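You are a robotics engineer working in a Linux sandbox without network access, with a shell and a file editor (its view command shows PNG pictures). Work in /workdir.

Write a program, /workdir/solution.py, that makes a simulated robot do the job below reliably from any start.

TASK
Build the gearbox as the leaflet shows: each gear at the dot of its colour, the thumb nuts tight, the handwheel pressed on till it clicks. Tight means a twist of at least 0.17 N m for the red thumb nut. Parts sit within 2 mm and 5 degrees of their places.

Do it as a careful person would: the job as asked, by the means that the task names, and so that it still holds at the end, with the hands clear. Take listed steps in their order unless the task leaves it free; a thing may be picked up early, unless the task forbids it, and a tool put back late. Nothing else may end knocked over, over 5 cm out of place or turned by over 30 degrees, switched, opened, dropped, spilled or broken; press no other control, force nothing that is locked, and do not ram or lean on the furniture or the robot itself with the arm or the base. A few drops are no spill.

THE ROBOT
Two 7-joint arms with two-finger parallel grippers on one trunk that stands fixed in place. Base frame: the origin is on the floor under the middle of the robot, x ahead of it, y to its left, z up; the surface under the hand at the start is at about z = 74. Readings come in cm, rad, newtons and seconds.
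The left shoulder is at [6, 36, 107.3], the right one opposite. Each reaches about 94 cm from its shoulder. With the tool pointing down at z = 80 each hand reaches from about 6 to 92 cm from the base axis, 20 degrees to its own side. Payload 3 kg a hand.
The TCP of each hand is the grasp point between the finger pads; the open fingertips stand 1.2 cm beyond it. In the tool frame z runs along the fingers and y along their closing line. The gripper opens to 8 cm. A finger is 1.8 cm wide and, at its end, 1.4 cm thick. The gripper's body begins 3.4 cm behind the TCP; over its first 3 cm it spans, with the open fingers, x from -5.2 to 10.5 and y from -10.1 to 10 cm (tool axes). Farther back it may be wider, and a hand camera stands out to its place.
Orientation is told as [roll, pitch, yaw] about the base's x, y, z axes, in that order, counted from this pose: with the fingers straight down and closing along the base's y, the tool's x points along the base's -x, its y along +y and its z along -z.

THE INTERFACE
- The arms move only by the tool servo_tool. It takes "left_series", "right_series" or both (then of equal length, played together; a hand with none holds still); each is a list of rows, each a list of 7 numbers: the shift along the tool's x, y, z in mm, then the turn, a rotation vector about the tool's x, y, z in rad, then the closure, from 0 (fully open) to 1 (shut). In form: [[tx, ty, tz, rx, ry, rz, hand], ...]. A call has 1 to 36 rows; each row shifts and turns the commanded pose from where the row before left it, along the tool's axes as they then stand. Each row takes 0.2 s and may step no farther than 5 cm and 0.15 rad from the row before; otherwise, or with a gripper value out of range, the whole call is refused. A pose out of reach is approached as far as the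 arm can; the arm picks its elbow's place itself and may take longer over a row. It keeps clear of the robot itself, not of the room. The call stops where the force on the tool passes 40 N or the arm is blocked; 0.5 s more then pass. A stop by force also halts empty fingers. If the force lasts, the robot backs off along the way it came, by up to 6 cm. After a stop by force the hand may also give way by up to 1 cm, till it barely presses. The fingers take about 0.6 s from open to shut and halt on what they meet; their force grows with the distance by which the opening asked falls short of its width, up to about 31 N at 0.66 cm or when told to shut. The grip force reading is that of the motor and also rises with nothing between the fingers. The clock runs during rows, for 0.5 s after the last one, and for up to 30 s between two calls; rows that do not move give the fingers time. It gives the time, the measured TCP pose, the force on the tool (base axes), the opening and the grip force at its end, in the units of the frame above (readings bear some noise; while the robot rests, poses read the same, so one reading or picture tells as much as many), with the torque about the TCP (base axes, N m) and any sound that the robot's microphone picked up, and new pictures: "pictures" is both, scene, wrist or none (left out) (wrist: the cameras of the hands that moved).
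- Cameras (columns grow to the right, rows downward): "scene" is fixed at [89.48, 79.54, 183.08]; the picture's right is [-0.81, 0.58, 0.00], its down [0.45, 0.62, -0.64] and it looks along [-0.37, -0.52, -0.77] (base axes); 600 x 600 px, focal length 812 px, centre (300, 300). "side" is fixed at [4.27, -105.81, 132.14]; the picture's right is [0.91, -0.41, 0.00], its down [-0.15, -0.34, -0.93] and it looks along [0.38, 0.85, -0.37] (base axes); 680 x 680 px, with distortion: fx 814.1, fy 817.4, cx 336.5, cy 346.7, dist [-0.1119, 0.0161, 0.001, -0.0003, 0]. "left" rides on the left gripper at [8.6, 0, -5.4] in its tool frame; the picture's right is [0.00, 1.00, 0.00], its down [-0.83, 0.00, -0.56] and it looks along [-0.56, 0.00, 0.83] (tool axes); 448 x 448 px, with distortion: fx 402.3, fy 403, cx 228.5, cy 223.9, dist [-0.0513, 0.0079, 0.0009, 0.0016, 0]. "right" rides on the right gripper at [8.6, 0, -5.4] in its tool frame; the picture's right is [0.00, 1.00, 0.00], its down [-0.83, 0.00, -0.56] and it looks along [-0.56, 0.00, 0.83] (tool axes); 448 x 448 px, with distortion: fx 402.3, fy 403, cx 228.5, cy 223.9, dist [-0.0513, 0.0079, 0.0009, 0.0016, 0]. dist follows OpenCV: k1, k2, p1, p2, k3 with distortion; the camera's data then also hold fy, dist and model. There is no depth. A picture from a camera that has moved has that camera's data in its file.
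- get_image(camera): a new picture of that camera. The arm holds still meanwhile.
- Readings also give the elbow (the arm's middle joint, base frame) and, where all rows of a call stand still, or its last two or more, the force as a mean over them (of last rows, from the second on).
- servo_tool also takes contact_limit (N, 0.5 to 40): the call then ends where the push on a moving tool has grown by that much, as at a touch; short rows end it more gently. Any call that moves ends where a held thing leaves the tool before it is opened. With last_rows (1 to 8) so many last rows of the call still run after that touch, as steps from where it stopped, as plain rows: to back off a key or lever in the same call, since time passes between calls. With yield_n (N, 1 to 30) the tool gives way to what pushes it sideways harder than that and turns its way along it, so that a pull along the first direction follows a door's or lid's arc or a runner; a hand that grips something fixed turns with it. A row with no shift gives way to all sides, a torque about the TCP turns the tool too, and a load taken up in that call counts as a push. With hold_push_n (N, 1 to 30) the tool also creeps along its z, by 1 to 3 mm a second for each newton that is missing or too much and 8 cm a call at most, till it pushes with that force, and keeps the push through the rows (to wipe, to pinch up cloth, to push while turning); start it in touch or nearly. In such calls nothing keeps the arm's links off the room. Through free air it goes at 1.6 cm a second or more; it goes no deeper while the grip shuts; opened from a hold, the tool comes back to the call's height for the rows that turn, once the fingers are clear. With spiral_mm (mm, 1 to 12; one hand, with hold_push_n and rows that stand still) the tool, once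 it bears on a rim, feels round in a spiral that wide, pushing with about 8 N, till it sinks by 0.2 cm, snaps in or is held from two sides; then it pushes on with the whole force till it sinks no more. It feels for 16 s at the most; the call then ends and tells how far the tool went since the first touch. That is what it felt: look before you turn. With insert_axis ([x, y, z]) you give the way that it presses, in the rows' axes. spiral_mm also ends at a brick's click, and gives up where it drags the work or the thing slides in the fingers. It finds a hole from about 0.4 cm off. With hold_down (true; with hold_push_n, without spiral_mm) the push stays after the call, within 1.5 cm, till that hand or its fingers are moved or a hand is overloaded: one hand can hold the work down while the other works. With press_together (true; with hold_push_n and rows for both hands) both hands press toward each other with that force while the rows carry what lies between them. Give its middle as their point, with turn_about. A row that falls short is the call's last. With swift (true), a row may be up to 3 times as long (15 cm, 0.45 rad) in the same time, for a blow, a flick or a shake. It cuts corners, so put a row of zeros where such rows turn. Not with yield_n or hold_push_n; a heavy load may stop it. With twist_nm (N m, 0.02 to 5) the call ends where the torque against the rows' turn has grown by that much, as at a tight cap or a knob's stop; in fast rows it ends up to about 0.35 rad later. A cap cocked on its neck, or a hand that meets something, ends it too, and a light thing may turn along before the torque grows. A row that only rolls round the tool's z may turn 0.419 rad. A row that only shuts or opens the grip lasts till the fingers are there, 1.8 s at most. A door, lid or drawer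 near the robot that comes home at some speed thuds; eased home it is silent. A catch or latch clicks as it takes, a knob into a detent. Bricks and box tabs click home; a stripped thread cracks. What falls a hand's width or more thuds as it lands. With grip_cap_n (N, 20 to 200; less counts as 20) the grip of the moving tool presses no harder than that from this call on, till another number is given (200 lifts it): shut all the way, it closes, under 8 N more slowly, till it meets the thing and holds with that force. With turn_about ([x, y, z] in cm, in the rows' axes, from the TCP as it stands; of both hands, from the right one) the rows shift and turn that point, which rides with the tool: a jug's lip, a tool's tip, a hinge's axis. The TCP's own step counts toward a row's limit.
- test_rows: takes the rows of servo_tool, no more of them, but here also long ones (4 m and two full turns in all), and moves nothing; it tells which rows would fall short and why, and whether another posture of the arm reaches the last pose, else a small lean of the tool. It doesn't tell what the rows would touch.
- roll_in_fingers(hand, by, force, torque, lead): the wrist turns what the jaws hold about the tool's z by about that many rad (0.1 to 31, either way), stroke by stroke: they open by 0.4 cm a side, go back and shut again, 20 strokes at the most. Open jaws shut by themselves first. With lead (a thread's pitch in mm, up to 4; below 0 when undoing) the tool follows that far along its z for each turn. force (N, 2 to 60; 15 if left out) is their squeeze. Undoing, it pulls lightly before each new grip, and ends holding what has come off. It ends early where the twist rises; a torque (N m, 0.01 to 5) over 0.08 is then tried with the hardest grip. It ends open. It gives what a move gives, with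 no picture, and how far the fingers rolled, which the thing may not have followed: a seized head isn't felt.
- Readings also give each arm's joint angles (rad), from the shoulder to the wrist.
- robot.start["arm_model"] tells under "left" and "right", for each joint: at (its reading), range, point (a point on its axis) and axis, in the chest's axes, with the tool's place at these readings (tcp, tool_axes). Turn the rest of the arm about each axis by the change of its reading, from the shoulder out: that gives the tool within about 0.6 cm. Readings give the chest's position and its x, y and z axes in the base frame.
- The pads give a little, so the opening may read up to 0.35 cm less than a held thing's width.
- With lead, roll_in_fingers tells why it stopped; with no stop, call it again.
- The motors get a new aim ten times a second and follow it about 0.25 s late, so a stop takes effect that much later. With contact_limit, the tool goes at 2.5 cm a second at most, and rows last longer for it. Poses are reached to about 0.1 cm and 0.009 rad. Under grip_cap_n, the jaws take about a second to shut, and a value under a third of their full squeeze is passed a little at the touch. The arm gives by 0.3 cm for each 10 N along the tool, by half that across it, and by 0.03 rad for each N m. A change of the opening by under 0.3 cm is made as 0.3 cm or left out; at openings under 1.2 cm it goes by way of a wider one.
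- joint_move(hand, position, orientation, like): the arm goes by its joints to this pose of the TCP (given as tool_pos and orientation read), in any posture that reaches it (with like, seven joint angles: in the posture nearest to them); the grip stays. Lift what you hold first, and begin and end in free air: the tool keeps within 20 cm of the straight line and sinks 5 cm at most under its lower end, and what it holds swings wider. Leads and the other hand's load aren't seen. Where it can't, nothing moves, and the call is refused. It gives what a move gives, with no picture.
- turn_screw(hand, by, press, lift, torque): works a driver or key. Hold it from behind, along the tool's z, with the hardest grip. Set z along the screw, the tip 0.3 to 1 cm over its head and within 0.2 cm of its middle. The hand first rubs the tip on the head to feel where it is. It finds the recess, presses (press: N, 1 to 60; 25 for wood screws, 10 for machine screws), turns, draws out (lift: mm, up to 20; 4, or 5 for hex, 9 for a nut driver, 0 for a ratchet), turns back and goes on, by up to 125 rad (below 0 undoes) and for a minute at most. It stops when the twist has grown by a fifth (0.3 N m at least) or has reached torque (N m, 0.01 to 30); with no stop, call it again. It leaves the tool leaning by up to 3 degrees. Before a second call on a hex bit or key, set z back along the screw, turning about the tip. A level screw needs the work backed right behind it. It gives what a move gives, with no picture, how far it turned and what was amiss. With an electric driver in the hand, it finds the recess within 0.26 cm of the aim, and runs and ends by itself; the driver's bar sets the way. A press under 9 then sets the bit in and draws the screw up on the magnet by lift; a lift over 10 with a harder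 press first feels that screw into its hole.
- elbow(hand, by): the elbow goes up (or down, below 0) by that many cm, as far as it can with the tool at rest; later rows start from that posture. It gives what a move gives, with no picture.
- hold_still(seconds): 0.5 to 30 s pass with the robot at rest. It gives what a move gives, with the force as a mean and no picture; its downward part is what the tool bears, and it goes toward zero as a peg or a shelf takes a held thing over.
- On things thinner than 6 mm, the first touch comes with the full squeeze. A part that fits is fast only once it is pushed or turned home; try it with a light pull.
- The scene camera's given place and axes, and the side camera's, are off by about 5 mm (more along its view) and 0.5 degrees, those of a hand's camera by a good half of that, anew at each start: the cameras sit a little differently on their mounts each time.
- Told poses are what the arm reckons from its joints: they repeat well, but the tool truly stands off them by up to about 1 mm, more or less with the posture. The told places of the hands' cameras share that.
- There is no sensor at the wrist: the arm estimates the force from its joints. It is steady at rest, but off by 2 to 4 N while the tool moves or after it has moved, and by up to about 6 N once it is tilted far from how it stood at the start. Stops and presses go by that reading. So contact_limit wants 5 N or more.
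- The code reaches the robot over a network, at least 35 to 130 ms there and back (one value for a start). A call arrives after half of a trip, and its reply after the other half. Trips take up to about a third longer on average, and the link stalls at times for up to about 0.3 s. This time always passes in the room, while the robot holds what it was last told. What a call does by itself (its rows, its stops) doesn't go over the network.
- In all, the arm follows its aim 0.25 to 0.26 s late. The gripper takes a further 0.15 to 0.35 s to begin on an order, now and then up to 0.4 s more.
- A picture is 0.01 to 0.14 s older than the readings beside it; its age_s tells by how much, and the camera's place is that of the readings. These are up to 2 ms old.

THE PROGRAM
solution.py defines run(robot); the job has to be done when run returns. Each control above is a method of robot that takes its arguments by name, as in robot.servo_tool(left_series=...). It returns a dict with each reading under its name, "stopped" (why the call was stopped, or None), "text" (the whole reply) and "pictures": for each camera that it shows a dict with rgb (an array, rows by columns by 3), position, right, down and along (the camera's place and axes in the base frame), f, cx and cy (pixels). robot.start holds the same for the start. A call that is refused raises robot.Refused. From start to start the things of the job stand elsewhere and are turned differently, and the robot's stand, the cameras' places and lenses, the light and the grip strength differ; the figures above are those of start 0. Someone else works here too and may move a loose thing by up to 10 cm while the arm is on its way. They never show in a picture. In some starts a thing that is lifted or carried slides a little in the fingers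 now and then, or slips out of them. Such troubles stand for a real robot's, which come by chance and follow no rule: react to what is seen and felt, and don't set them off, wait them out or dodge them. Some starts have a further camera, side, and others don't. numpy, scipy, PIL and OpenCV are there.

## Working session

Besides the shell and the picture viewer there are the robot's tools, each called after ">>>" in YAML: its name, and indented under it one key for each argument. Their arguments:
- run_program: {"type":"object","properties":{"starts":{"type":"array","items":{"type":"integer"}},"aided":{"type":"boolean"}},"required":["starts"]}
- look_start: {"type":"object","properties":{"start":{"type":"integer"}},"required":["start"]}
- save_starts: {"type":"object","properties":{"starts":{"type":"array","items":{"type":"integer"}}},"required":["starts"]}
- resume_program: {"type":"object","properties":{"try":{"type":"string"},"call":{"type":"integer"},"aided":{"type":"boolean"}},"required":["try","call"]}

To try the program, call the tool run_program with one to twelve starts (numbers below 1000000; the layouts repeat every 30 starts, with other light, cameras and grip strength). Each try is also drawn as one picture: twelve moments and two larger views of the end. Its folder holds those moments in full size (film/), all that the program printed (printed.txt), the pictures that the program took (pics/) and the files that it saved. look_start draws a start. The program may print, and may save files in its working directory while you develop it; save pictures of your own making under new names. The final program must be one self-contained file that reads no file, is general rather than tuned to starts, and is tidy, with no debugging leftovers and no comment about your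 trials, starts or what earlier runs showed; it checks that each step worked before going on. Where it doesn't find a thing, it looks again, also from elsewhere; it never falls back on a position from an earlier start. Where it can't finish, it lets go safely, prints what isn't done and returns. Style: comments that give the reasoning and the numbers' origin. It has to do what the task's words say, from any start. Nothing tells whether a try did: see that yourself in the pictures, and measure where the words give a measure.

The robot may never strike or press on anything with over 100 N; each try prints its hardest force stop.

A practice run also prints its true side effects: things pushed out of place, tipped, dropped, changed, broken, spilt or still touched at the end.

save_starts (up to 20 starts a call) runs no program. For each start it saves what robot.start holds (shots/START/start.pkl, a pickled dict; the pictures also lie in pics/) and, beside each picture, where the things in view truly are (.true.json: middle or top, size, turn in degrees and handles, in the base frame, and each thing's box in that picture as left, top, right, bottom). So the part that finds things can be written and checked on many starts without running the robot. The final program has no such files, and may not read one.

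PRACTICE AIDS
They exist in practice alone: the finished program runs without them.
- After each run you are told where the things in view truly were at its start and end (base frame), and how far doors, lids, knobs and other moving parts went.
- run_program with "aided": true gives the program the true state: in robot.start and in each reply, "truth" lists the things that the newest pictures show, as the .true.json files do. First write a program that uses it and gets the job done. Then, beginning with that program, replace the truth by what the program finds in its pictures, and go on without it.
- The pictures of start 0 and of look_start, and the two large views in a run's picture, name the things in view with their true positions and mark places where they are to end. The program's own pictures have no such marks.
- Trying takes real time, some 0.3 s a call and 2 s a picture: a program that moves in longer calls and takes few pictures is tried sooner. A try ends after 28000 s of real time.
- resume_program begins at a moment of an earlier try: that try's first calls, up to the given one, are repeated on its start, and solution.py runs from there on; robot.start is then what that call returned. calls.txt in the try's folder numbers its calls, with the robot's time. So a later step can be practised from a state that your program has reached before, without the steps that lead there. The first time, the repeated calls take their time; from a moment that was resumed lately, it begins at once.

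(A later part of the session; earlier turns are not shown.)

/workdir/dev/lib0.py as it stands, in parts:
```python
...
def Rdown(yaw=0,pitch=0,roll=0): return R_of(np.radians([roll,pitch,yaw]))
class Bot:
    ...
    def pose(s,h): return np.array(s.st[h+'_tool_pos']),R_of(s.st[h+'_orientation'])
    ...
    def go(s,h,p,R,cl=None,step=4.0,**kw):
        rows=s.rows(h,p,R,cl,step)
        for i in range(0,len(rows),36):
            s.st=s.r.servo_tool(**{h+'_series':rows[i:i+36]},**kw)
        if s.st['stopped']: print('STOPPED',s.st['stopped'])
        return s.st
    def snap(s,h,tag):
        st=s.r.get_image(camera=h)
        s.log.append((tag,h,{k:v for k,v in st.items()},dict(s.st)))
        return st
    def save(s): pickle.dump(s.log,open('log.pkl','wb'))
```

```bash
cd /workdir; ls -la runs/003_start0 runs/003_start0/*/; head -c 5000 runs/003_start0/printed.txt; cat runs/003_start0/calls.txt | head
```

```text
runs/003_start0:
total 8036
drwxr-xr-x 4 agent agent    4096 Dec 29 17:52 .
drwxr-xr-x 3 agent agent    4096 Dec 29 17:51 ..
-rw-r--r-- 1 agent agent     537 Jan  1  1970 calls.txt
drwxr-xr-x 2 agent agent    4096 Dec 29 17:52 film
-rw-r--r-- 1 agent agent  878501 Jan  1  1970 film.png
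-rw-r--r-- 1 agent agent 7310284 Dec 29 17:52 log.pkl
drwxr-xr-x 2 agent agent    4096 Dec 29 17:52 pics
-rw-r--r-- 1 agent agent    8993 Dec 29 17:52 printed.txt
-rw-r--r-- 1 agent agent    2489 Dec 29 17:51 solution.py

runs/003_start0/film/:
total 2728
drwxr-xr-x 2 agent agent   4096 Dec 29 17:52 .
drwxr-xr-x 4 agent agent   4096 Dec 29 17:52 ..
-rw-r--r-- 1 agent agent 238575 Jan  1  1970 00_0s.png
-rw-r--r-- 1 agent agent 238575 Jan  1  1970 01_0s.png
-rw-r--r-- 1 agent agent 226032 Jan  1  1970 02_6s.png
-rw-r--r-- 1 agent agent 226032 Jan  1  1970 03_6s.png
-rw-r--r-- 1 agent agent 228005 Jan  1  1970 04_12s.png
-rw-r--r-- 1 agent agent 228005 Jan  1  1970 05_12s.png
-rw-r--r-- 1 agent agent 226750 Jan  1  1970 06_18s.png
-rw-r--r-- 1 agent agent 226750 Jan  1  1970 07_18s.png
-rw-r--r-- 1 agent agent 221618 Jan  1  1970 08_24s.png
-rw-r--r-- 1 agent agent 221618 Jan  1  1970 09_24s.png
-rw-r--r-- 1 agent agent 234061 Jan  1  1970 10_27s.png
-rw-r--r-- 1 agent agent 234061 Jan  1  1970 11_27s.png

runs/003_start0/pics/:
total 4916
drwxr-xr-x 2 agent agent   4096 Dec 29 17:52 .
drwxr-xr-x 4 agent agent   4096 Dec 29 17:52 ..
-rw-r--r-- 1 agent agent    271 Jan  1  1970 000_left.json
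-rw-r--r-- 1 agent agent 242267 Jan  1  1970 000_left.png
-rw-r--r-- 1 agent agent    273 Jan  1  1970 000_right.json
-rw-r--r-- 1 agent agent 288501 Jan  1  1970 000_right.png
-rw-r--r-- 1 agent agent    195 Jan  1  1970 000_scene.json
-rw-r--r-- 1 agent agent 503688 Jan  1  1970 000_scene.png
-rw-r--r-- 1 agent agent    274 Jan  1  1970 000_side.json
-rw-r--r-- 1 agent agent 593069 Jan  1  1970 000_side.png
-rw-r--r-- 1 agent agent    272 Jan  1  1970 003_right.json
-rw-r--r-- 1 agent agent 325158 Jan  1  1970 003_right.png
-rw-r--r-- 1 agent agent    269 Jan  1  1970 005_right.json
-rw-r--r-- 1 agent agent 293203 Jan  1  1970 005_right.png
-rw-r--r-- 1 agent agent    270 Jan  1  1970 008_right.json
-rw-r--r-- 1 agent agent 310404 Jan  1  1970 008_right.png
-rw-r--r-- 1 agent agent    269 Jan  1  1970 010_right.json
-rw-r--r-- 1 agent agent 293978 Jan  1  1970 010_right.png
-rw-r--r-- 1 agent agent    270 Jan  1  1970 012_right.json
-rw-r--r-- 1 agent agent 303617 Jan  1  1970 012_right.png
-rw-r--r-- 1 agent agent    271 Jan  1  1970 016_right.json
-rw-r--r-- 1 agent agent 296187 Jan  1  1970 016_right.png
-rw-r--r-- 1 agent agent    270 Jan  1  1970 018_right.json
-rw-r--r-- 1 agent agent 281956 Jan  1  1970 018_right.png
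-rw-r--r-- 1 agent agent    272 Jan  1  1970 020_right.json
-rw-r--r-- 1 agent agent 271299 Jan  1  1970 020_right.png
-rw-r--r-- 1 agent agent    269 Jan  1  1970 024_left.json
-rw-r--r-- 1 agent agent 245457 Jan  1  1970 024_left.png
-rw-r--r-- 1 agent agent    269 Jan  1  1970 026_left.json
-rw-r--r-- 1 agent agent 224849 Jan  1  1970 026_left.png
-rw-r--r-- 1 agent agent    266 Jan  1  1970 029_left.json
-rw-r--r-- 1 agent agent 225819 Jan  1  1970 029_left.png
-rw-r--r-- 1 agent agent    270 Jan  1  1970 031_left.json
-rw-r--r-- 1 agent agent 232937 Jan  1  1970 031_left.png
/workdir/runs/003_start0 ['.link', 'solution.py', 'printed.txt', 'pics'] ['Refused', '__class__', '__delattr__', '__dict__', '__dir__', '__doc__', '__eq__', '__firstlineno__', '__format__', '__ge__', '__getattr__', '__getattribute__', '__getstate__', '__gt__', '__hash__', '__init__', '__init_subclass__', '__le__', '__lt__', '__module__', '__ne__', '__new__', '__reduce__', '__reduce_ex__', '__repr__', '__setattr__', '__sizeof__', '__static_attributes__', '__str__', '__subclasshook__', '__weakref__', '_answer', '_n', 'start']
[{'name': 'gearbox base', 'centre': [62.8, 5.8, 77.3], 'size': [22.0, 10.8, 6.6], 'yaw': 90.0, 'tilt': 0, 'foot_top_z': [74.0, 80.6]}, {'name': 'orange pinion', 'centre': [46.1, 47.1, 76.9], 'size': [2.8, 2.8, 5.8], 'yaw': -65.0, 'tilt': 0, 'foot_top_z': [74.0, 79.8]}, {'name': 'yellow double gear', 'centre': [60.8, 43.7, 76.4], 'size': [5.6, 5.6, 4.7], 'yaw': 93.0, 'tilt': 0, 'foot_top_z': [74.0, 78.7]}, {'name': 'blue output gear', 'centre': [64.6, 28.2, 76.4], 'size': [5.6, 5.6, 4.7], 'yaw': 32.0, 'tilt': 0, 'foot_top_z': [74.0, 78.7]}, {'name': 'ball bearing', 'centre': [40.4, 35.5, 76.4], 'size': [2.2, 2.2, 0.7], 'yaw': -86.0, 'tilt': 0, 'foot_top_z': [76.1, 76.8]}, {'name':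 'ball bearing', 'centre': [40.8, 30.1, 76.4], 'size': [2.2, 2.2, 0.7], 'yaw': -86.0, 'tilt': 0, 'foot_top_z': [76.1, 76.8]}, {'name': 'ball bearing', 'centre': [41.2, 24.7, 76.4], 'size': [2.2, 2.2, 0.7], 'yaw': -86.0, 'tilt': 0, 'foot_top_z': [76.1, 76.8]}, {'name': 'ball bearing', 'centre': [35.0, 35.1, 76.4], 'size': [2.2, 2.2, 0.7], 'yaw': -86.0, 'tilt': 0, 'foot_top_z': [76.1, 76.8]}, {'name': 'ball bearing', 'centre': [35.4, 29.7, 76.4], 'size': [2.2, 2.2, 0.7], 'yaw': -86.0, 'tilt': 0, 'foot_top_z': [76.1, 76.8]}, {'name': 'ball bearing', 'centre': [35.8, 24.3, 76.4], 'size': [2.2, 2.2, 0.7], 'yaw': -86.0, 'tilt': 0, 'foot_top_z': [76.1, 76.8]}, {'name': 'white spacer', 'centre': [46.8, -28.2, 75.6], 'size': [1.4, 1.4, 3.2], 'yaw': 173.0, 'tilt': 0, 'foot_top_z': [74.0, 77.2]}, {'name': 'white spacer', 'centre': [34.0, -12.9, 75.6], 'size': [1.4, 1.4, 3.2], 'yaw': 138.0, 'tilt': 0, 'foot_top_z': [74.0, 77.2]}, {'name': 'white spacer', 'centre': [37.9, -17.5, 75.6], 'size': [1.4, 1.4, 3.2], 'yaw': 160.0, 'tilt': 0, 'foot_top_z': [74.0, 77.2]}, {'name': 'white spacer', 'centre': [57.8, -26.1, 77.0], 'size': [1.4, 1.4, 3.2], 'yaw': -140.0, 'tilt': 0, 'foot_top_z': [75.4, 78.6]}, {'name': 'teal top plate', 'centre': [44.5, 12.9, 75.3], 'size': [18.4, 7.6, 0.7], 'yaw': -169.0, 'tilt': 14, 'foot_top_z': [74.0, 76.6]}, {'name': 'red thumb nut', 'centre': [66.9, -8.8, 74.7], 'size': [2.4, 2.4, 1.5], 'yaw': 89.0, 'tilt': 0, 'foot_top_z': [74.0, 75.5]}]
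time_s: 3.2
left_tool_pos: [44.99, 39.96, 105.03]
left_orientation: [0.001, 0.002, 0.001]
left_wrist_force: [0.4, 0.0, 0.2]
left_ft_torque: [0.06, -0.03, 0.15]
left_grip_width: 7.99
left_grasp_force: 0.0
left_joint angles: [-0.079, -0.454, -0.023, 2.59, -0.014, 1.007, -0.091]
left_elbow: [-0.4, 35.69, 139.3]
right_tool_pos: [66.0, 7.94, 99.97]
right_orientation: [-0.002, -0.522, -0.003]
right_wrist_force: [1.0, -0.8, 2.8]
right_ft_torque: [-0.07, 0.09, -0.09]
right_grip_width: 7.99
right_grasp_force: 0.2
right_joint angles: [0.648, 0.501, 0.023, 1.677, -0.583, 0.623, 1.091]
right_elbow: [23.81, -22.3, 131.01]
right joints allow a turn about the tool's z of: [1.745, -4.887]
chest position: [-0.0, -0.04, 107.3]
chest axes: [[1.0, 0.0001, 0.0], [-0.0001, 1.0, 0.0003], [0.0, -0.0003, 1.0]]
{'stopped': None, 'text': 'taken', 'taken': '', 'truth': [{'name': 'gearbox base', 'centre': [62.8, 5.8, 77.3], 'size': [22.0, 10.8, 6.6], 'yaw': 90.0, 'tilt': 0, 'foot_top_z': [74.0, 80.6]}, {'name': 'orange pinion', 'centre': [46.1, 47.1, 76.9], 'size': [2.8, 2.8, 5.8], 'yaw': -65.0, 'tilt': 0, 'foot_top_z': [74.0, 79.8]}, {'name': 'yellow double gear', 'centre': [60.8, 43.7, 76.4], 'size': [5.6, 5.6, 4.7], 'yaw': 93.0, 'tilt': 0, 'foot_top_z': [74.0, 78.7]}, {'name': 'blue output gear', 'centre': [64.6, 28.2, 76.4], 'size': [5.6, 5.6, 4.7], 'yaw': 32.0, 'tilt': 0, 'foot_top_z': [74.0, 78.7]}, {'name': 'ball bearing', 'centre': [40.4, 35.5, 76.4], 'size': [2.2, 2.2, 0.7], 'yaw': -86.0, 'tilt': 0, 'foot_top_z': [76.1, 76.8]}, {'name': 'ball bearing', 'centre': [40.8, 30.1, 76.4], 'size': [2.2, 2.2, 0.7], 'yaw': -86.0, 'tilt': 0, 'foot_top_z': [76.1, 76.8]}, {'name': 'ball bearing', 'centre': [41.2, 24.7, 76.4], 'size': [2.2, 2.2, 0.7], 'yaw': -86.0, 'tilt': 0, 'foot_top_z': [76.1, 76.8]},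 {'name': 'ball bearing', 'centre': [35.0, 35.1, 76.4], 'size': [2.2, 2.2, 0.7], 'yaw': -86.0, 'tilt': 0, 'foot_top_z': [76.1, 76.8]}, {'name': 'ball bearing', 'centre': [35.4, 29.7, 76.4], 'size': [2.2, 2.2, 0.7], 'yaw': -86.0, 'tilt': 0, 'foot_top_z': [76.1, 76.8]}, {'name': 'ball bearing', 'centre': [35.8, 24.3, 76.4], 'size': [2.2, 2.2, 0.7], 'yaw': -86.0, 'tilt': 0, 'foot_top_z': [76.1, 76.8]}, {'name': 'white spacer', 'centre': [46.8, -28.2, 75.6], 'size': [1.4, 1.4, 3.2], 'yaw': 173.0, 'tilt':1 1.0 s servo_tool
2 3.2 s servo_tool
3 3.2 s get_image
4 4.8 s servo_tool
5 4.8 s get_image
6 6.2 s servo_tool
7 6.2 s get_image
8 8.2 s servo_tool
9 8.3 s get_image
10 10.0 s servo_tool
```

View /workdir/runs/003_start0/film.png

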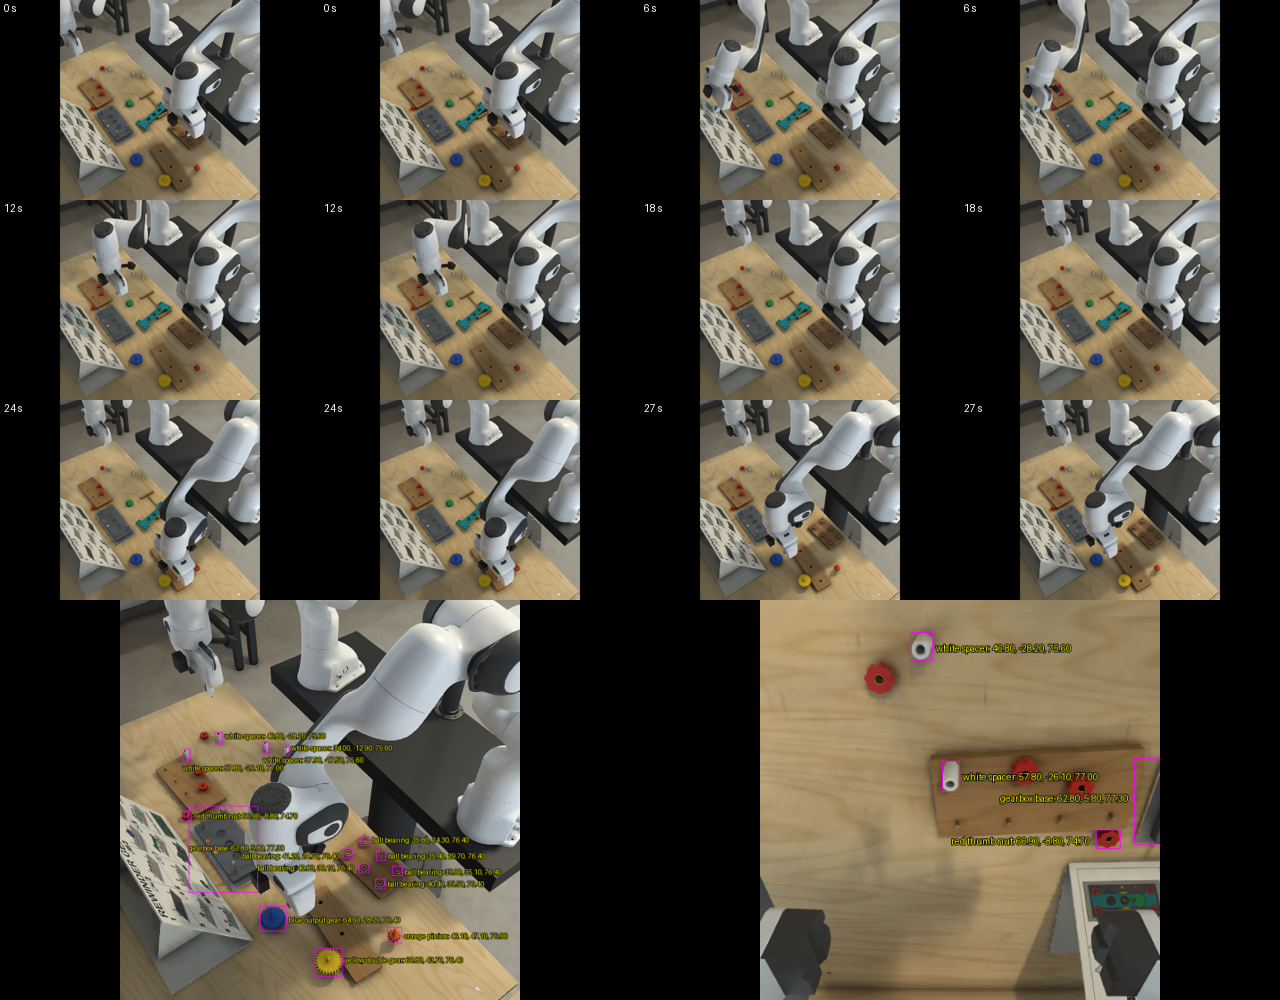

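```bash
cd /workdir; cat > dev/mont.py <<'EOF'
import sys,cv2,numpy as np
def mont(ims,out,cols=2,sc=1.0,labels=None):
    ims=[cv2.resize(i,None,fx=sc,fy=sc,interpolation=cv2.INTER_CUBIC if sc>1 else cv2.INTER_AREA) for i in ims]
    H=max(i.shape[0] for i in ims);W=max(i.shape[1] for i in ims)
    rows=(len(ims)+cols-1)//cols
    M=np.zeros((rows*H,cols*W,3),np.uint8)
    for k,i in enumerate(ims):
        if labels: cv2.putText(i,str(labels[k]),(4,16),0,0.5,(0,255,255),1)
        M[k//cols*H:k//cols*H+i.shape[0],k%cols*W:k%cols*W+i.shape[1]]=i
    cv2.imwrite(out,M)
if __name__=='__main__':
    out,cols,sc,rot=sys.argv[1],int(sys.argv[2]),float(sys.argv[3]),int(sys.argv[4])
    ims=[cv2.imread(f) for f in sys.argv[5:]]
    if rot: ims=[i[::-1,::-1].copy() for i in ims]
    mont(ims,out,cols,sc,[f.split('/')[-1][:-4] for f in sys.argv[5:]])
EOF
P=runs/003_start0/pics; python3 dev/mont.py v/a.png 2 1.6 1 $P/005_right.png $P/008_right.png $P/010_right.png $P/012_right.png;  python3 dev/mont.py v/b.png 2 1.5 1 $P/003_right.png $P/016_right.png $P/018_right.png $P/020_right.png; python3 dev/mont.py v/c.png 2 1.5 1 $P/02[469]_left.png $P/031_left.png
```

```text
(no output)
```

View /workdir/v/a.png

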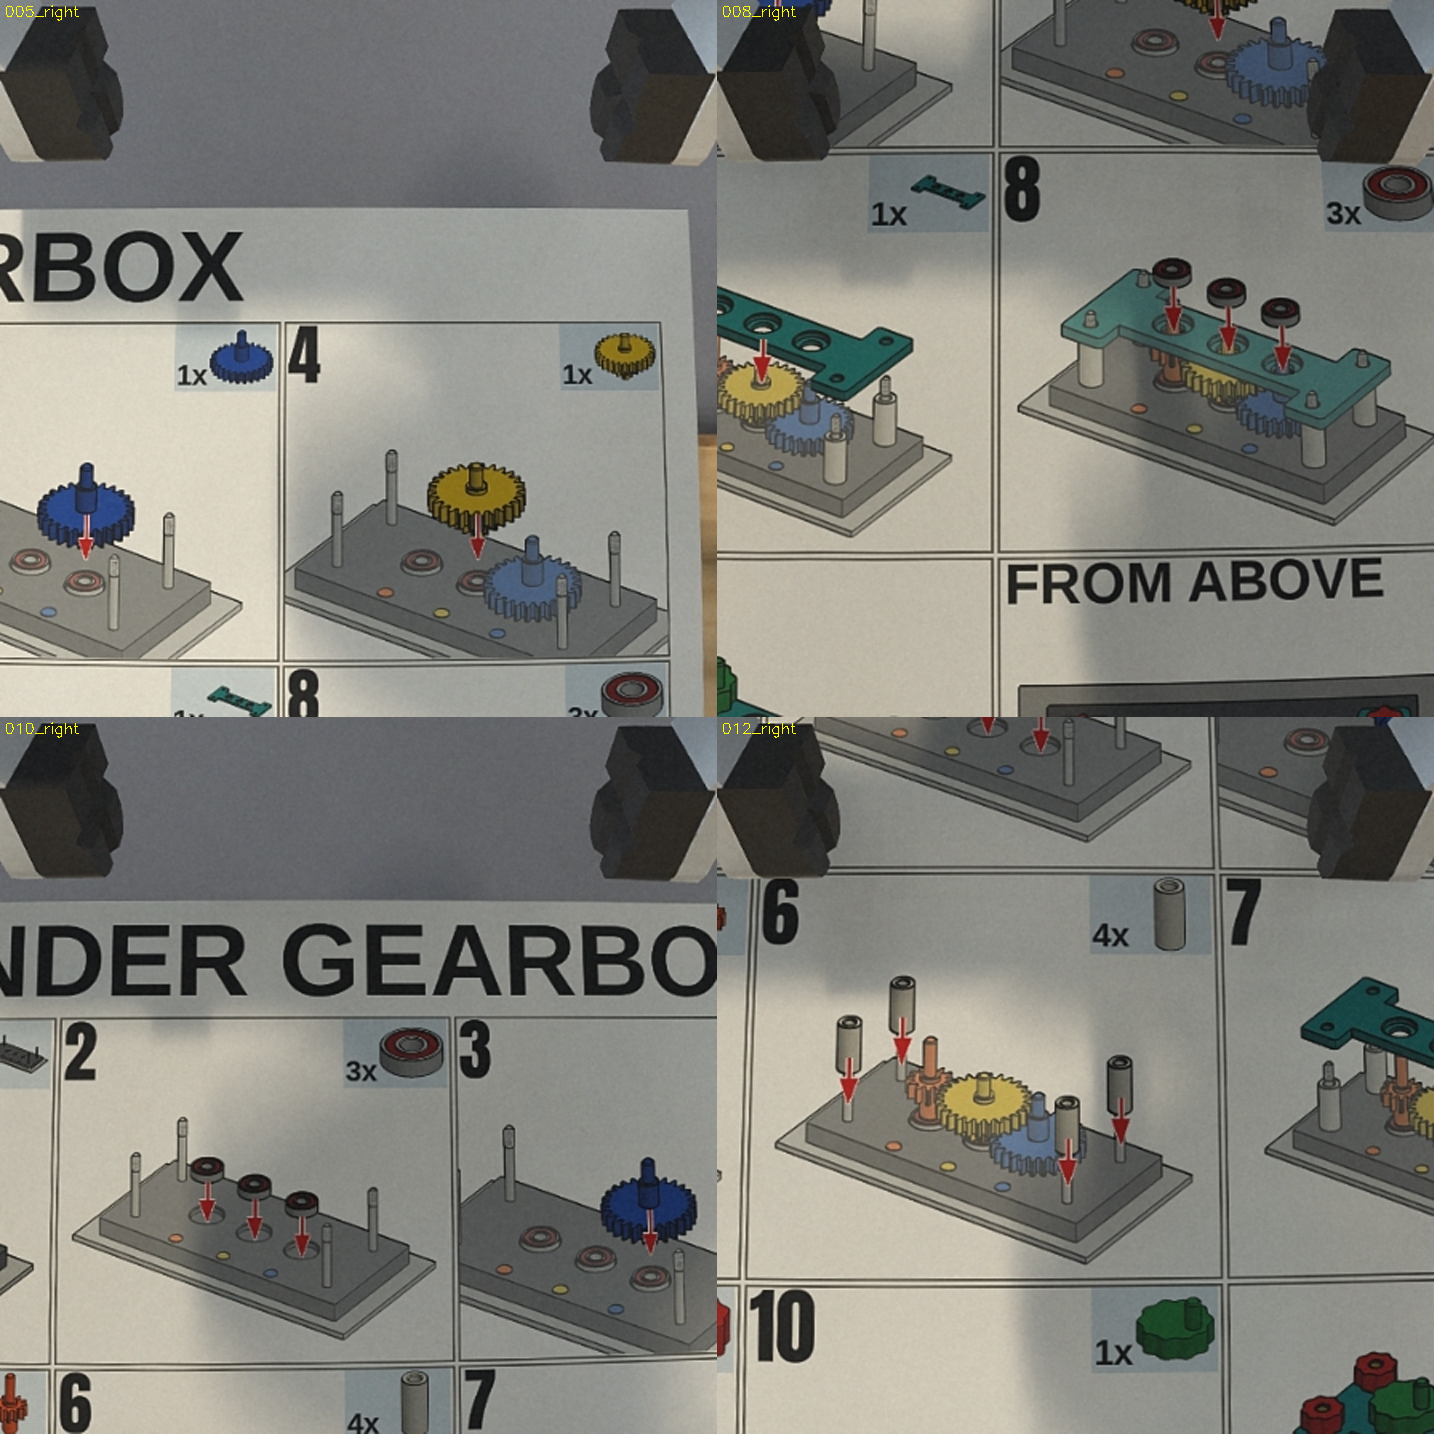

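View /workdir/v/b.png

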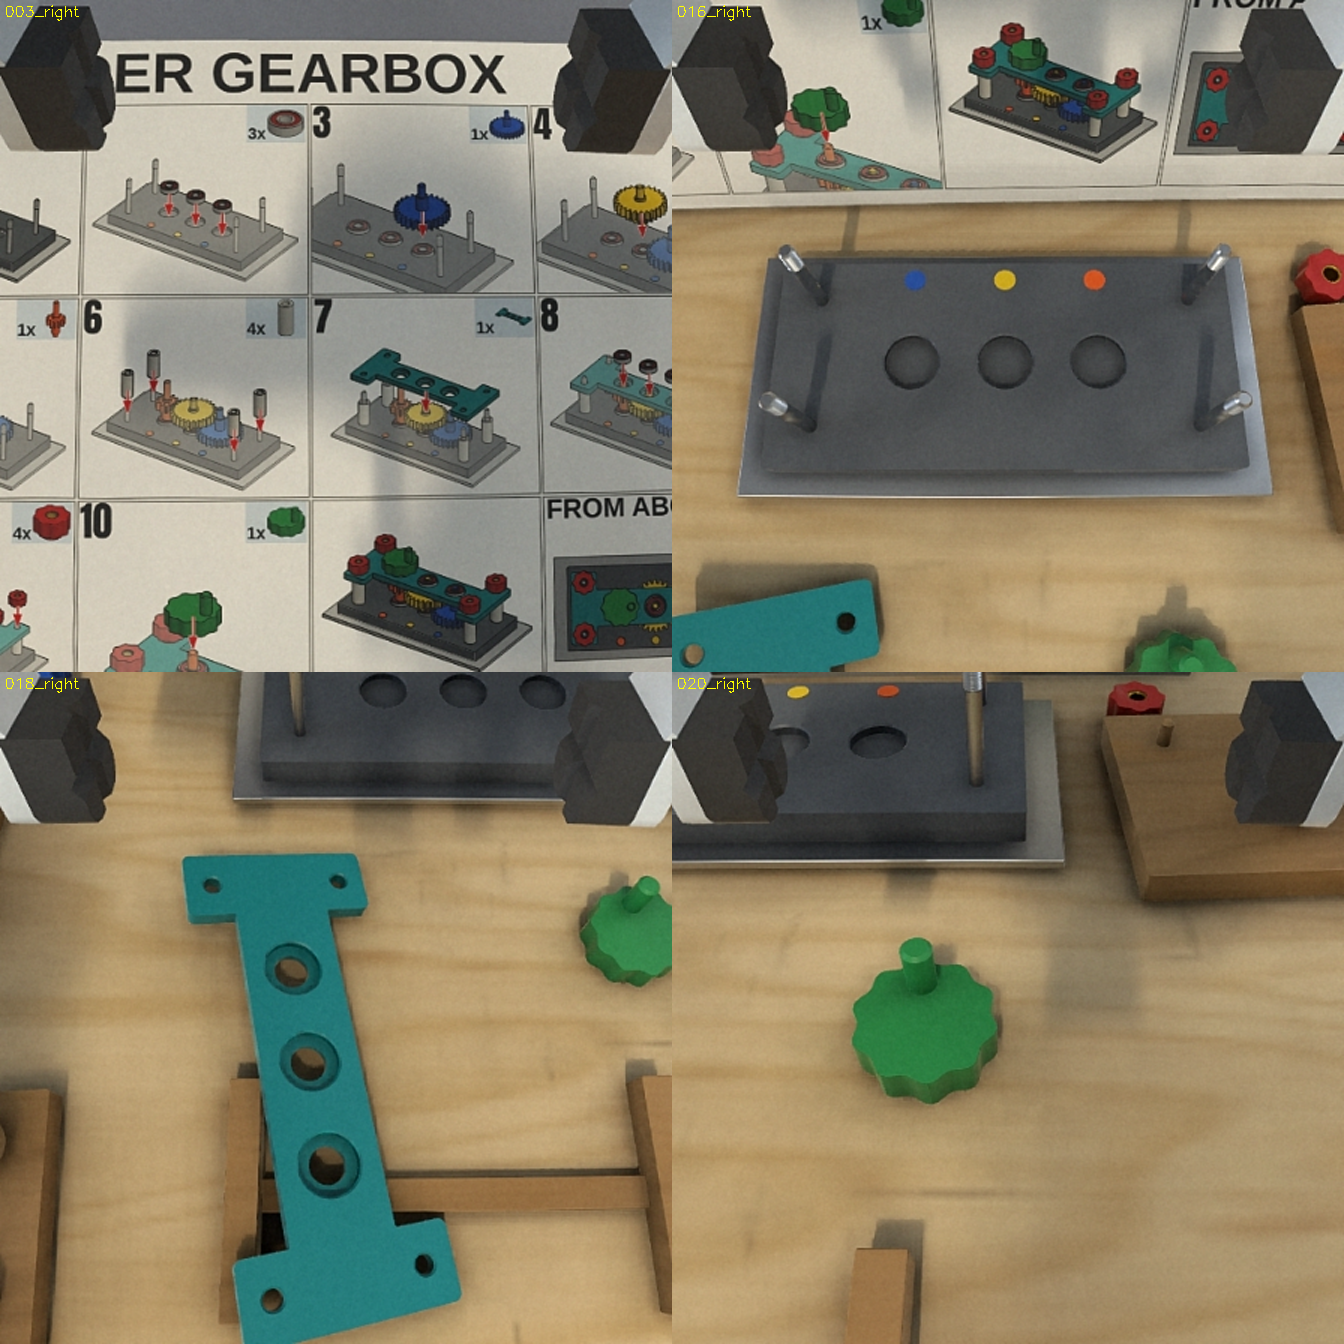

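View /workdir/v/c.png

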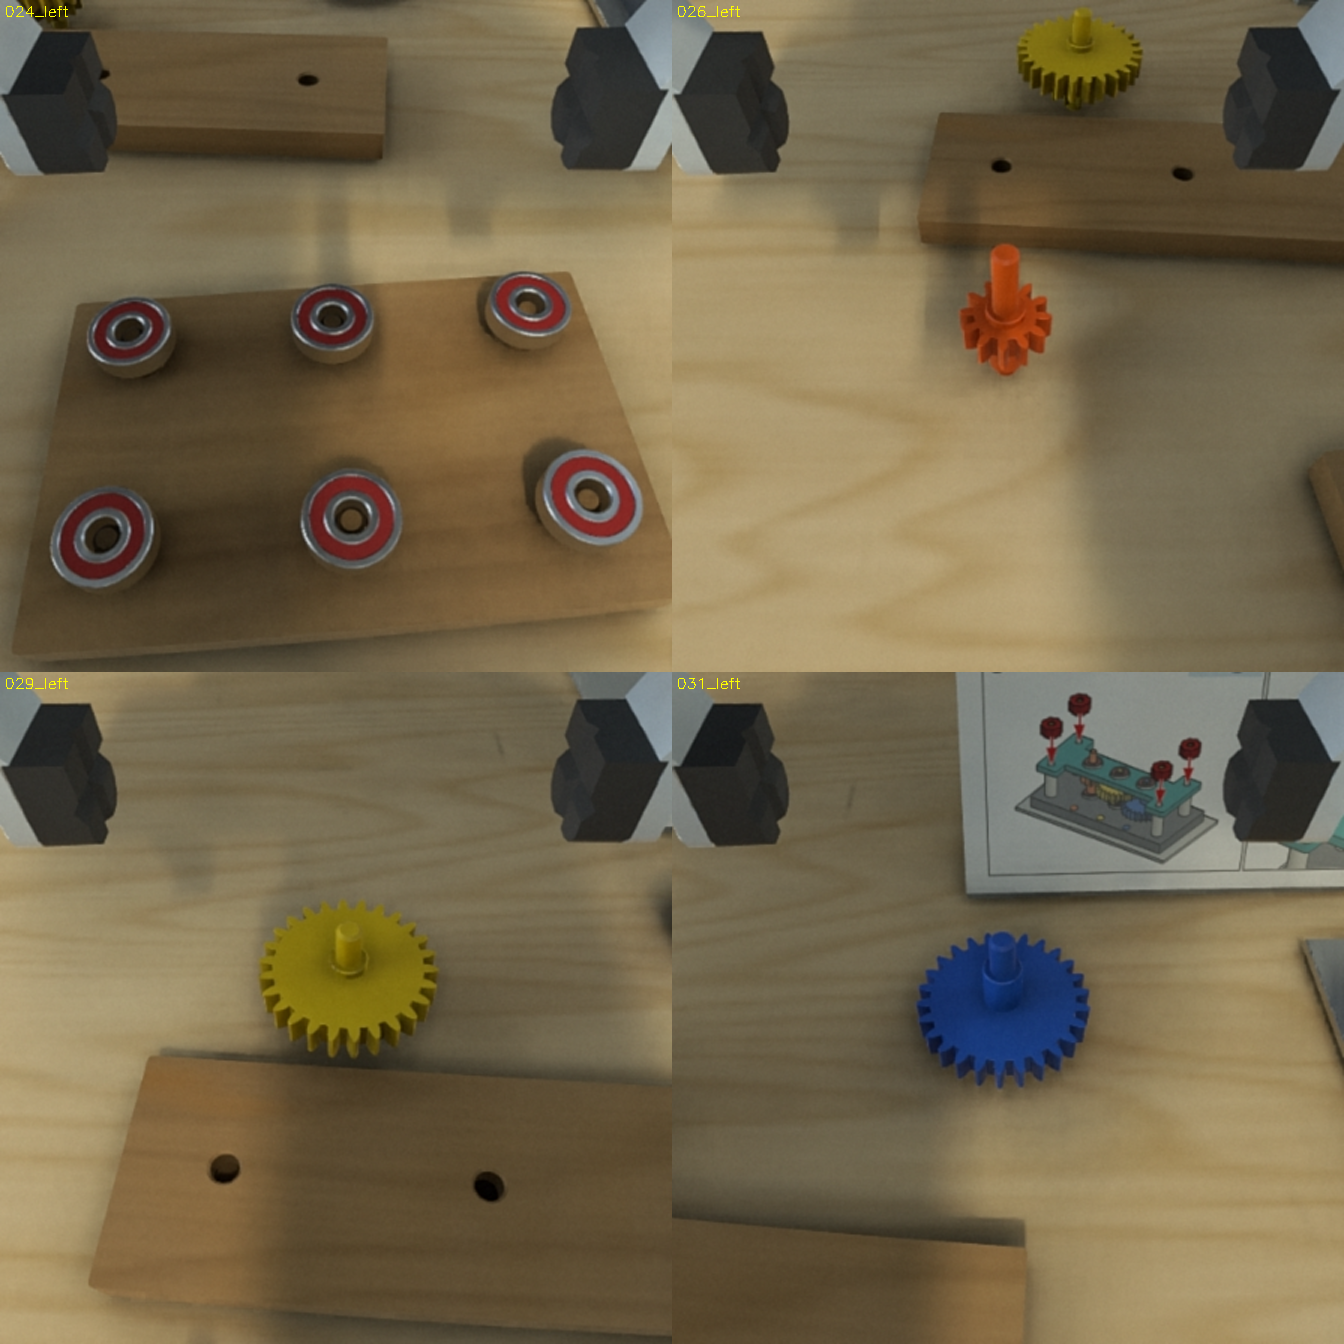

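```bash
cd /workdir
cat dev/lib0.py > solution.py; cat >> solution.py <<'EOF'
def look_at(p,d,az,el,roll=0):
    "tool pose so that camera at distance d from p, looking with azimuth az, elevation el (deg below horizontal)"
    R=Rdown(az,el-55.9)
    along=R@np.array([-0.561,0,0.828]); cam=np.array(p)-d*along
    return cam-R@np.array([8.6,0,-5.4]),R
def run(robot):
    b=Bot(robot)
    # gripper geometry: right hand seen by left camera
    b.go('right',[50,-8,100],Rdown(0))
    for yaw in (0,90,180):
        b.go('right',[50,-8,100],Rdown(yaw*0.5+30)); b.go('right',[50,-8,100],Rdown(yaw))
        b.go('left',*look_at([50,-8,107],40,-90,5)); b.snap('left','grip%d'%yaw)
        b.go('left',*look_at([50,-8,101],22,-90,5)); b.snap('left','gripnear%d'%yaw)
        b.go('left',*look_at([50,-8,107],40,-90,5))
    b.go('left',[45,40,105],Rdown(0))
    b.go('right',[50,-8,100],Rdown(90));b.go('right',[50,-8,100],Rdown(0))
    for cl in (0.3,0.6,0.8,1.0,0.0):
        b.st=robot.servo_tool(right_series=[[0,0,0,0,0,0,cl]]); print(cl,b.st['time_s'],b.st['right_grip_width'],b.st['right_grasp_force'],b.st['right_tool_pos']); b.snap('right','cl%.1f'%cl)
    for az,el,d in [(0,56,24),(0,80,24),(45,56,24),(90,56,24),(135,56,24),(-45,56,24),(-80,56,24),(0,40,22),(30,35,20),(0,60,17)]:
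        p,R=look_at([62.8,5.8,76],d,az,el)
        if p[2]<86: print('low',az,el,d,p); 
        if p[2]<83.5: continue
        b.go('right',p,R); b.snap('right','base'); print(np.round(p-b.pose('right')[0],2),np.round(Rot.from_matrix(R.T@b.pose('right')[1]).as_rotvec(),3),b.st['right_joint angles'])
    b.go('right',[52,-5,92],Rdown(0))
    for tag,c in (('wheel',[51.5,-5,75]),('spacer',[46.8,-28.2,75.6]),('nut',[49.5,-31.5,75])):
        for az,el,d in [(0,80,16),(0,45,15),(60,40,15),(-60,40,15)]:
            p,R=look_at(c,d,az,el)
            if p[2]<81: p[2]=81
            b.go('right',p,R); b.snap('right',tag)
        b.go('right',b.pose('right')[0]+[0,0,8],Rdown(0))
    b.go('right',[45,-35,105],Rdown(0))
    for tag,c in (('pinion',[46.1,47.1,77.5]),('yellow',[60.8,43.7,77]),('blue',[64.6,28.2,77]),('bear',[35,35.1,76.4])):
        for az,el,d in [(0,80,16),(0,45,16),(-60,30,18),(50,30,18)]:
            p,R=look_at(c,d,az,el)
            if p[2]<83.5: p[2]=83.5
            b.go('left',p,R); b.snap('left',tag)
        b.go('left',b.pose('left')[0]+[0,0,8],Rdown(0))
    b.save()
EOF
```

```text
(no output)
```

>>> run_program:
  starts: [0]

```text
start 0: the program ran to its end; ended at 110 s after 120 calls; force stops 0; side effects: none; picture: runs/004_start0/film.png
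truly, at the start (base frame, cm): gearbox base middle [62.8, 5.8, 77.3], turned 90.0 degrees; orange pinion middle [46.1, 47.1, 76.9], turned -65.0 degrees; yellow double gear middle [60.8, 43.7, 76.4], turned 93.0 degrees; blue output gear middle [64.6, 28.2, 76.4], turned 32.0 degrees; ball bearing middle [40.4, 35.5, 76.4], turned -86.0 degrees; ball bearing middle [40.8, 30.1, 76.4], turned -86.0 degrees; ball bearing middle [41.2, 24.7, 76.4], turned -86.0 degrees; ball bearing middle [35.0, 35.1, 76.4], turned -86.0 degrees; ball bearing middle [35.4, 29.7, 76.4], turned -86.0 degrees; ball bearing middle [35.8, 24.3, 76.4], turned -86.0 degrees; white spacer middle [46.8, -28.2, 75.6], turned 173.0 degrees; white spacer middle [34.0, -12.9, 75.6], turned 138.0 degrees; white spacer middle [37.9, -17.5, 75.6], turned 160.0 degrees; white spacer middle [57.8, -26.1, 77.0], turned -140.0 degrees; teal top plate middle [44.5, 12.9, 75.3], turned -169.0 degrees; red thumb nut middle [66.9, -8.8, 74.7], turned 89.0 degrees
truly, at the end (base frame, cm): gearbox base middle [62.8, 5.8, 77.3], turned 90.0 degrees; orange pinion middle [46.1, 47.1, 76.9], turned -65.0 degrees; yellow double gear middle [60.8, 43.7, 76.4], turned 93.0 degrees; blue output gear middle [64.6, 28.2, 76.4], turned 32.0 degrees; ball bearing middle [40.4, 35.5, 76.4], turned -86.0 degrees; ball bearing middle [40.8, 30.1, 76.4], turned -86.0 degrees; ball bearing middle [41.2, 24.7, 76.4], turned -86.0 degrees; ball bearing middle [35.0, 35.1, 76.4], turned -86.0 degrees; ball bearing middle [35.4, 29.7, 76.4], turned -86.0 degrees; ball bearing middle [35.8, 24.3, 76.4], turned -86.0 degrees; white spacer middle [46.8, -28.2, 75.6], turned 173.0 degrees; white spacer middle [34.0, -12.9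, 75.6], turned 138.0 degrees; white spacer middle [37.9, -17.5, 75.6], turned 160.0 degrees; white spacer middle [57.8, -26.1, 77.0], turned -140.0 degrees; teal top plate middle [44.5, 12.9, 75.3], turned -169.0 degrees; red thumb nut middle [66.9, -8.8, 74.7], turned 89.0 degrees
0.3 36.5 5.6 0.1 [49.91, -8.03, 100.03]
0.6 37.7 3.21 0.0 [49.91, -8.03, 100.03]
0.8 39.0 1.6 0.0 [49.91, -8.03, 100.03]
1.0 40.2 0.0 23.9 [49.91, -8.03, 100.03]
0.0 41.6 7.97 0.0 [49.91, -8.03, 100.03]
[ 0.06 -0.03  0.03] [ 0.002  0.004 -0.   ] [0.468, 0.562, 0.239, 1.731, -0.164, 0.874, 0.777]
[-0.07  0.06 -0.03] [-0.001  0.    -0.004] [0.424, 1.045, 0.281, 0.838, -0.005, 1.625, 0.609]
[ 0.06 -0.08 -0.03] [ 0.003 -0.004 -0.002] [0.304, 0.548, 0.36, 1.778, -0.25, 0.855, -0.007]
[-0.03  0.08  0.08] [0.001 0.    0.006] [0.173, 0.635, 0.475, 1.677, -0.351, 0.915, -0.782]
[ 0.02 -0.05  0.03] [-0.005  0.    -0.004] [0.126, 0.785, 0.581, 1.471, -0.473, 1.033, -1.541]
[-1.36  1.33  0.08] [-0.005  0.002  0.585] [-0.215, 1.525, 1.609, 1.477, -1.531, 1.607, -3.649]
[0.7  1.46 0.01] [-0.002  0.002 -0.007] [-0.168, 1.543, 1.627, 1.415, -1.552, 1.627, -3.644]
[-5.5  -3.29 -3.23] [0.187 0.232 1.38 ] [-0.168, 1.541, 1.627, 1.417, -1.552, 1.627, -3.643]
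low 30 35 20 [57.23248567  2.5855941  85.49106838]
[-3.96 -6.5  -5.03] [0.342 0.245 1.89 ] [-0.168, 1.541, 1.627, 1.417, -1.552, 1.627, -3.643]
low 0 60 17 [62.48570981  5.8        84.72078934]
[ 1.3  -3.29 -5.81] [-0.056 -0.059  1.388] [-0.168, 1.541, 1.627, 1.417, -1.552, 1.627, -3.643]
```

```bash
cd /workdir; P=runs/004_start0/pics; ls $P/*.png | xargs -n1 basename | tr '\n' ' '; F=($(ls $P/*.png | grep -v 000_)); python3 dev/mont.py v/a.png 3 1.0 1 ${F[@]:0:6} ${F[@]:7:3};  python3 dev/mont.py v/b.png 4 0.8 1 ${F[@]:21:16}
```

```text
000_left.png 000_right.png 000_scene.png 000_side.png 006_left.png 008_left.png 014_left.png 016_left.png 022_left.png 024_left.png 032_right.png 035_right.png 037_right.png 039_right.png 041_right.png 044_right.png 046_right.png 048_right.png 051_right.png 053_right.png 056_right.png 058_right.png 060_right.png 062_right.png 064_right.png 067_right.png 070_right.png 072_right.png 074_right.png 077_right.png 079_right.png 081_right.png 084_right.png 087_right.png 089_right.png 091_right.png 093_right.png 098_left.png 100_left.png 103_left.png 105_left.png 109_left.png 111_left.png 113_left.png 116_left.png 119_left.png 121_left.png 124_left.png 126_left.png 129_left.png 132_left.png 134_left.png 136_left.png 
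```

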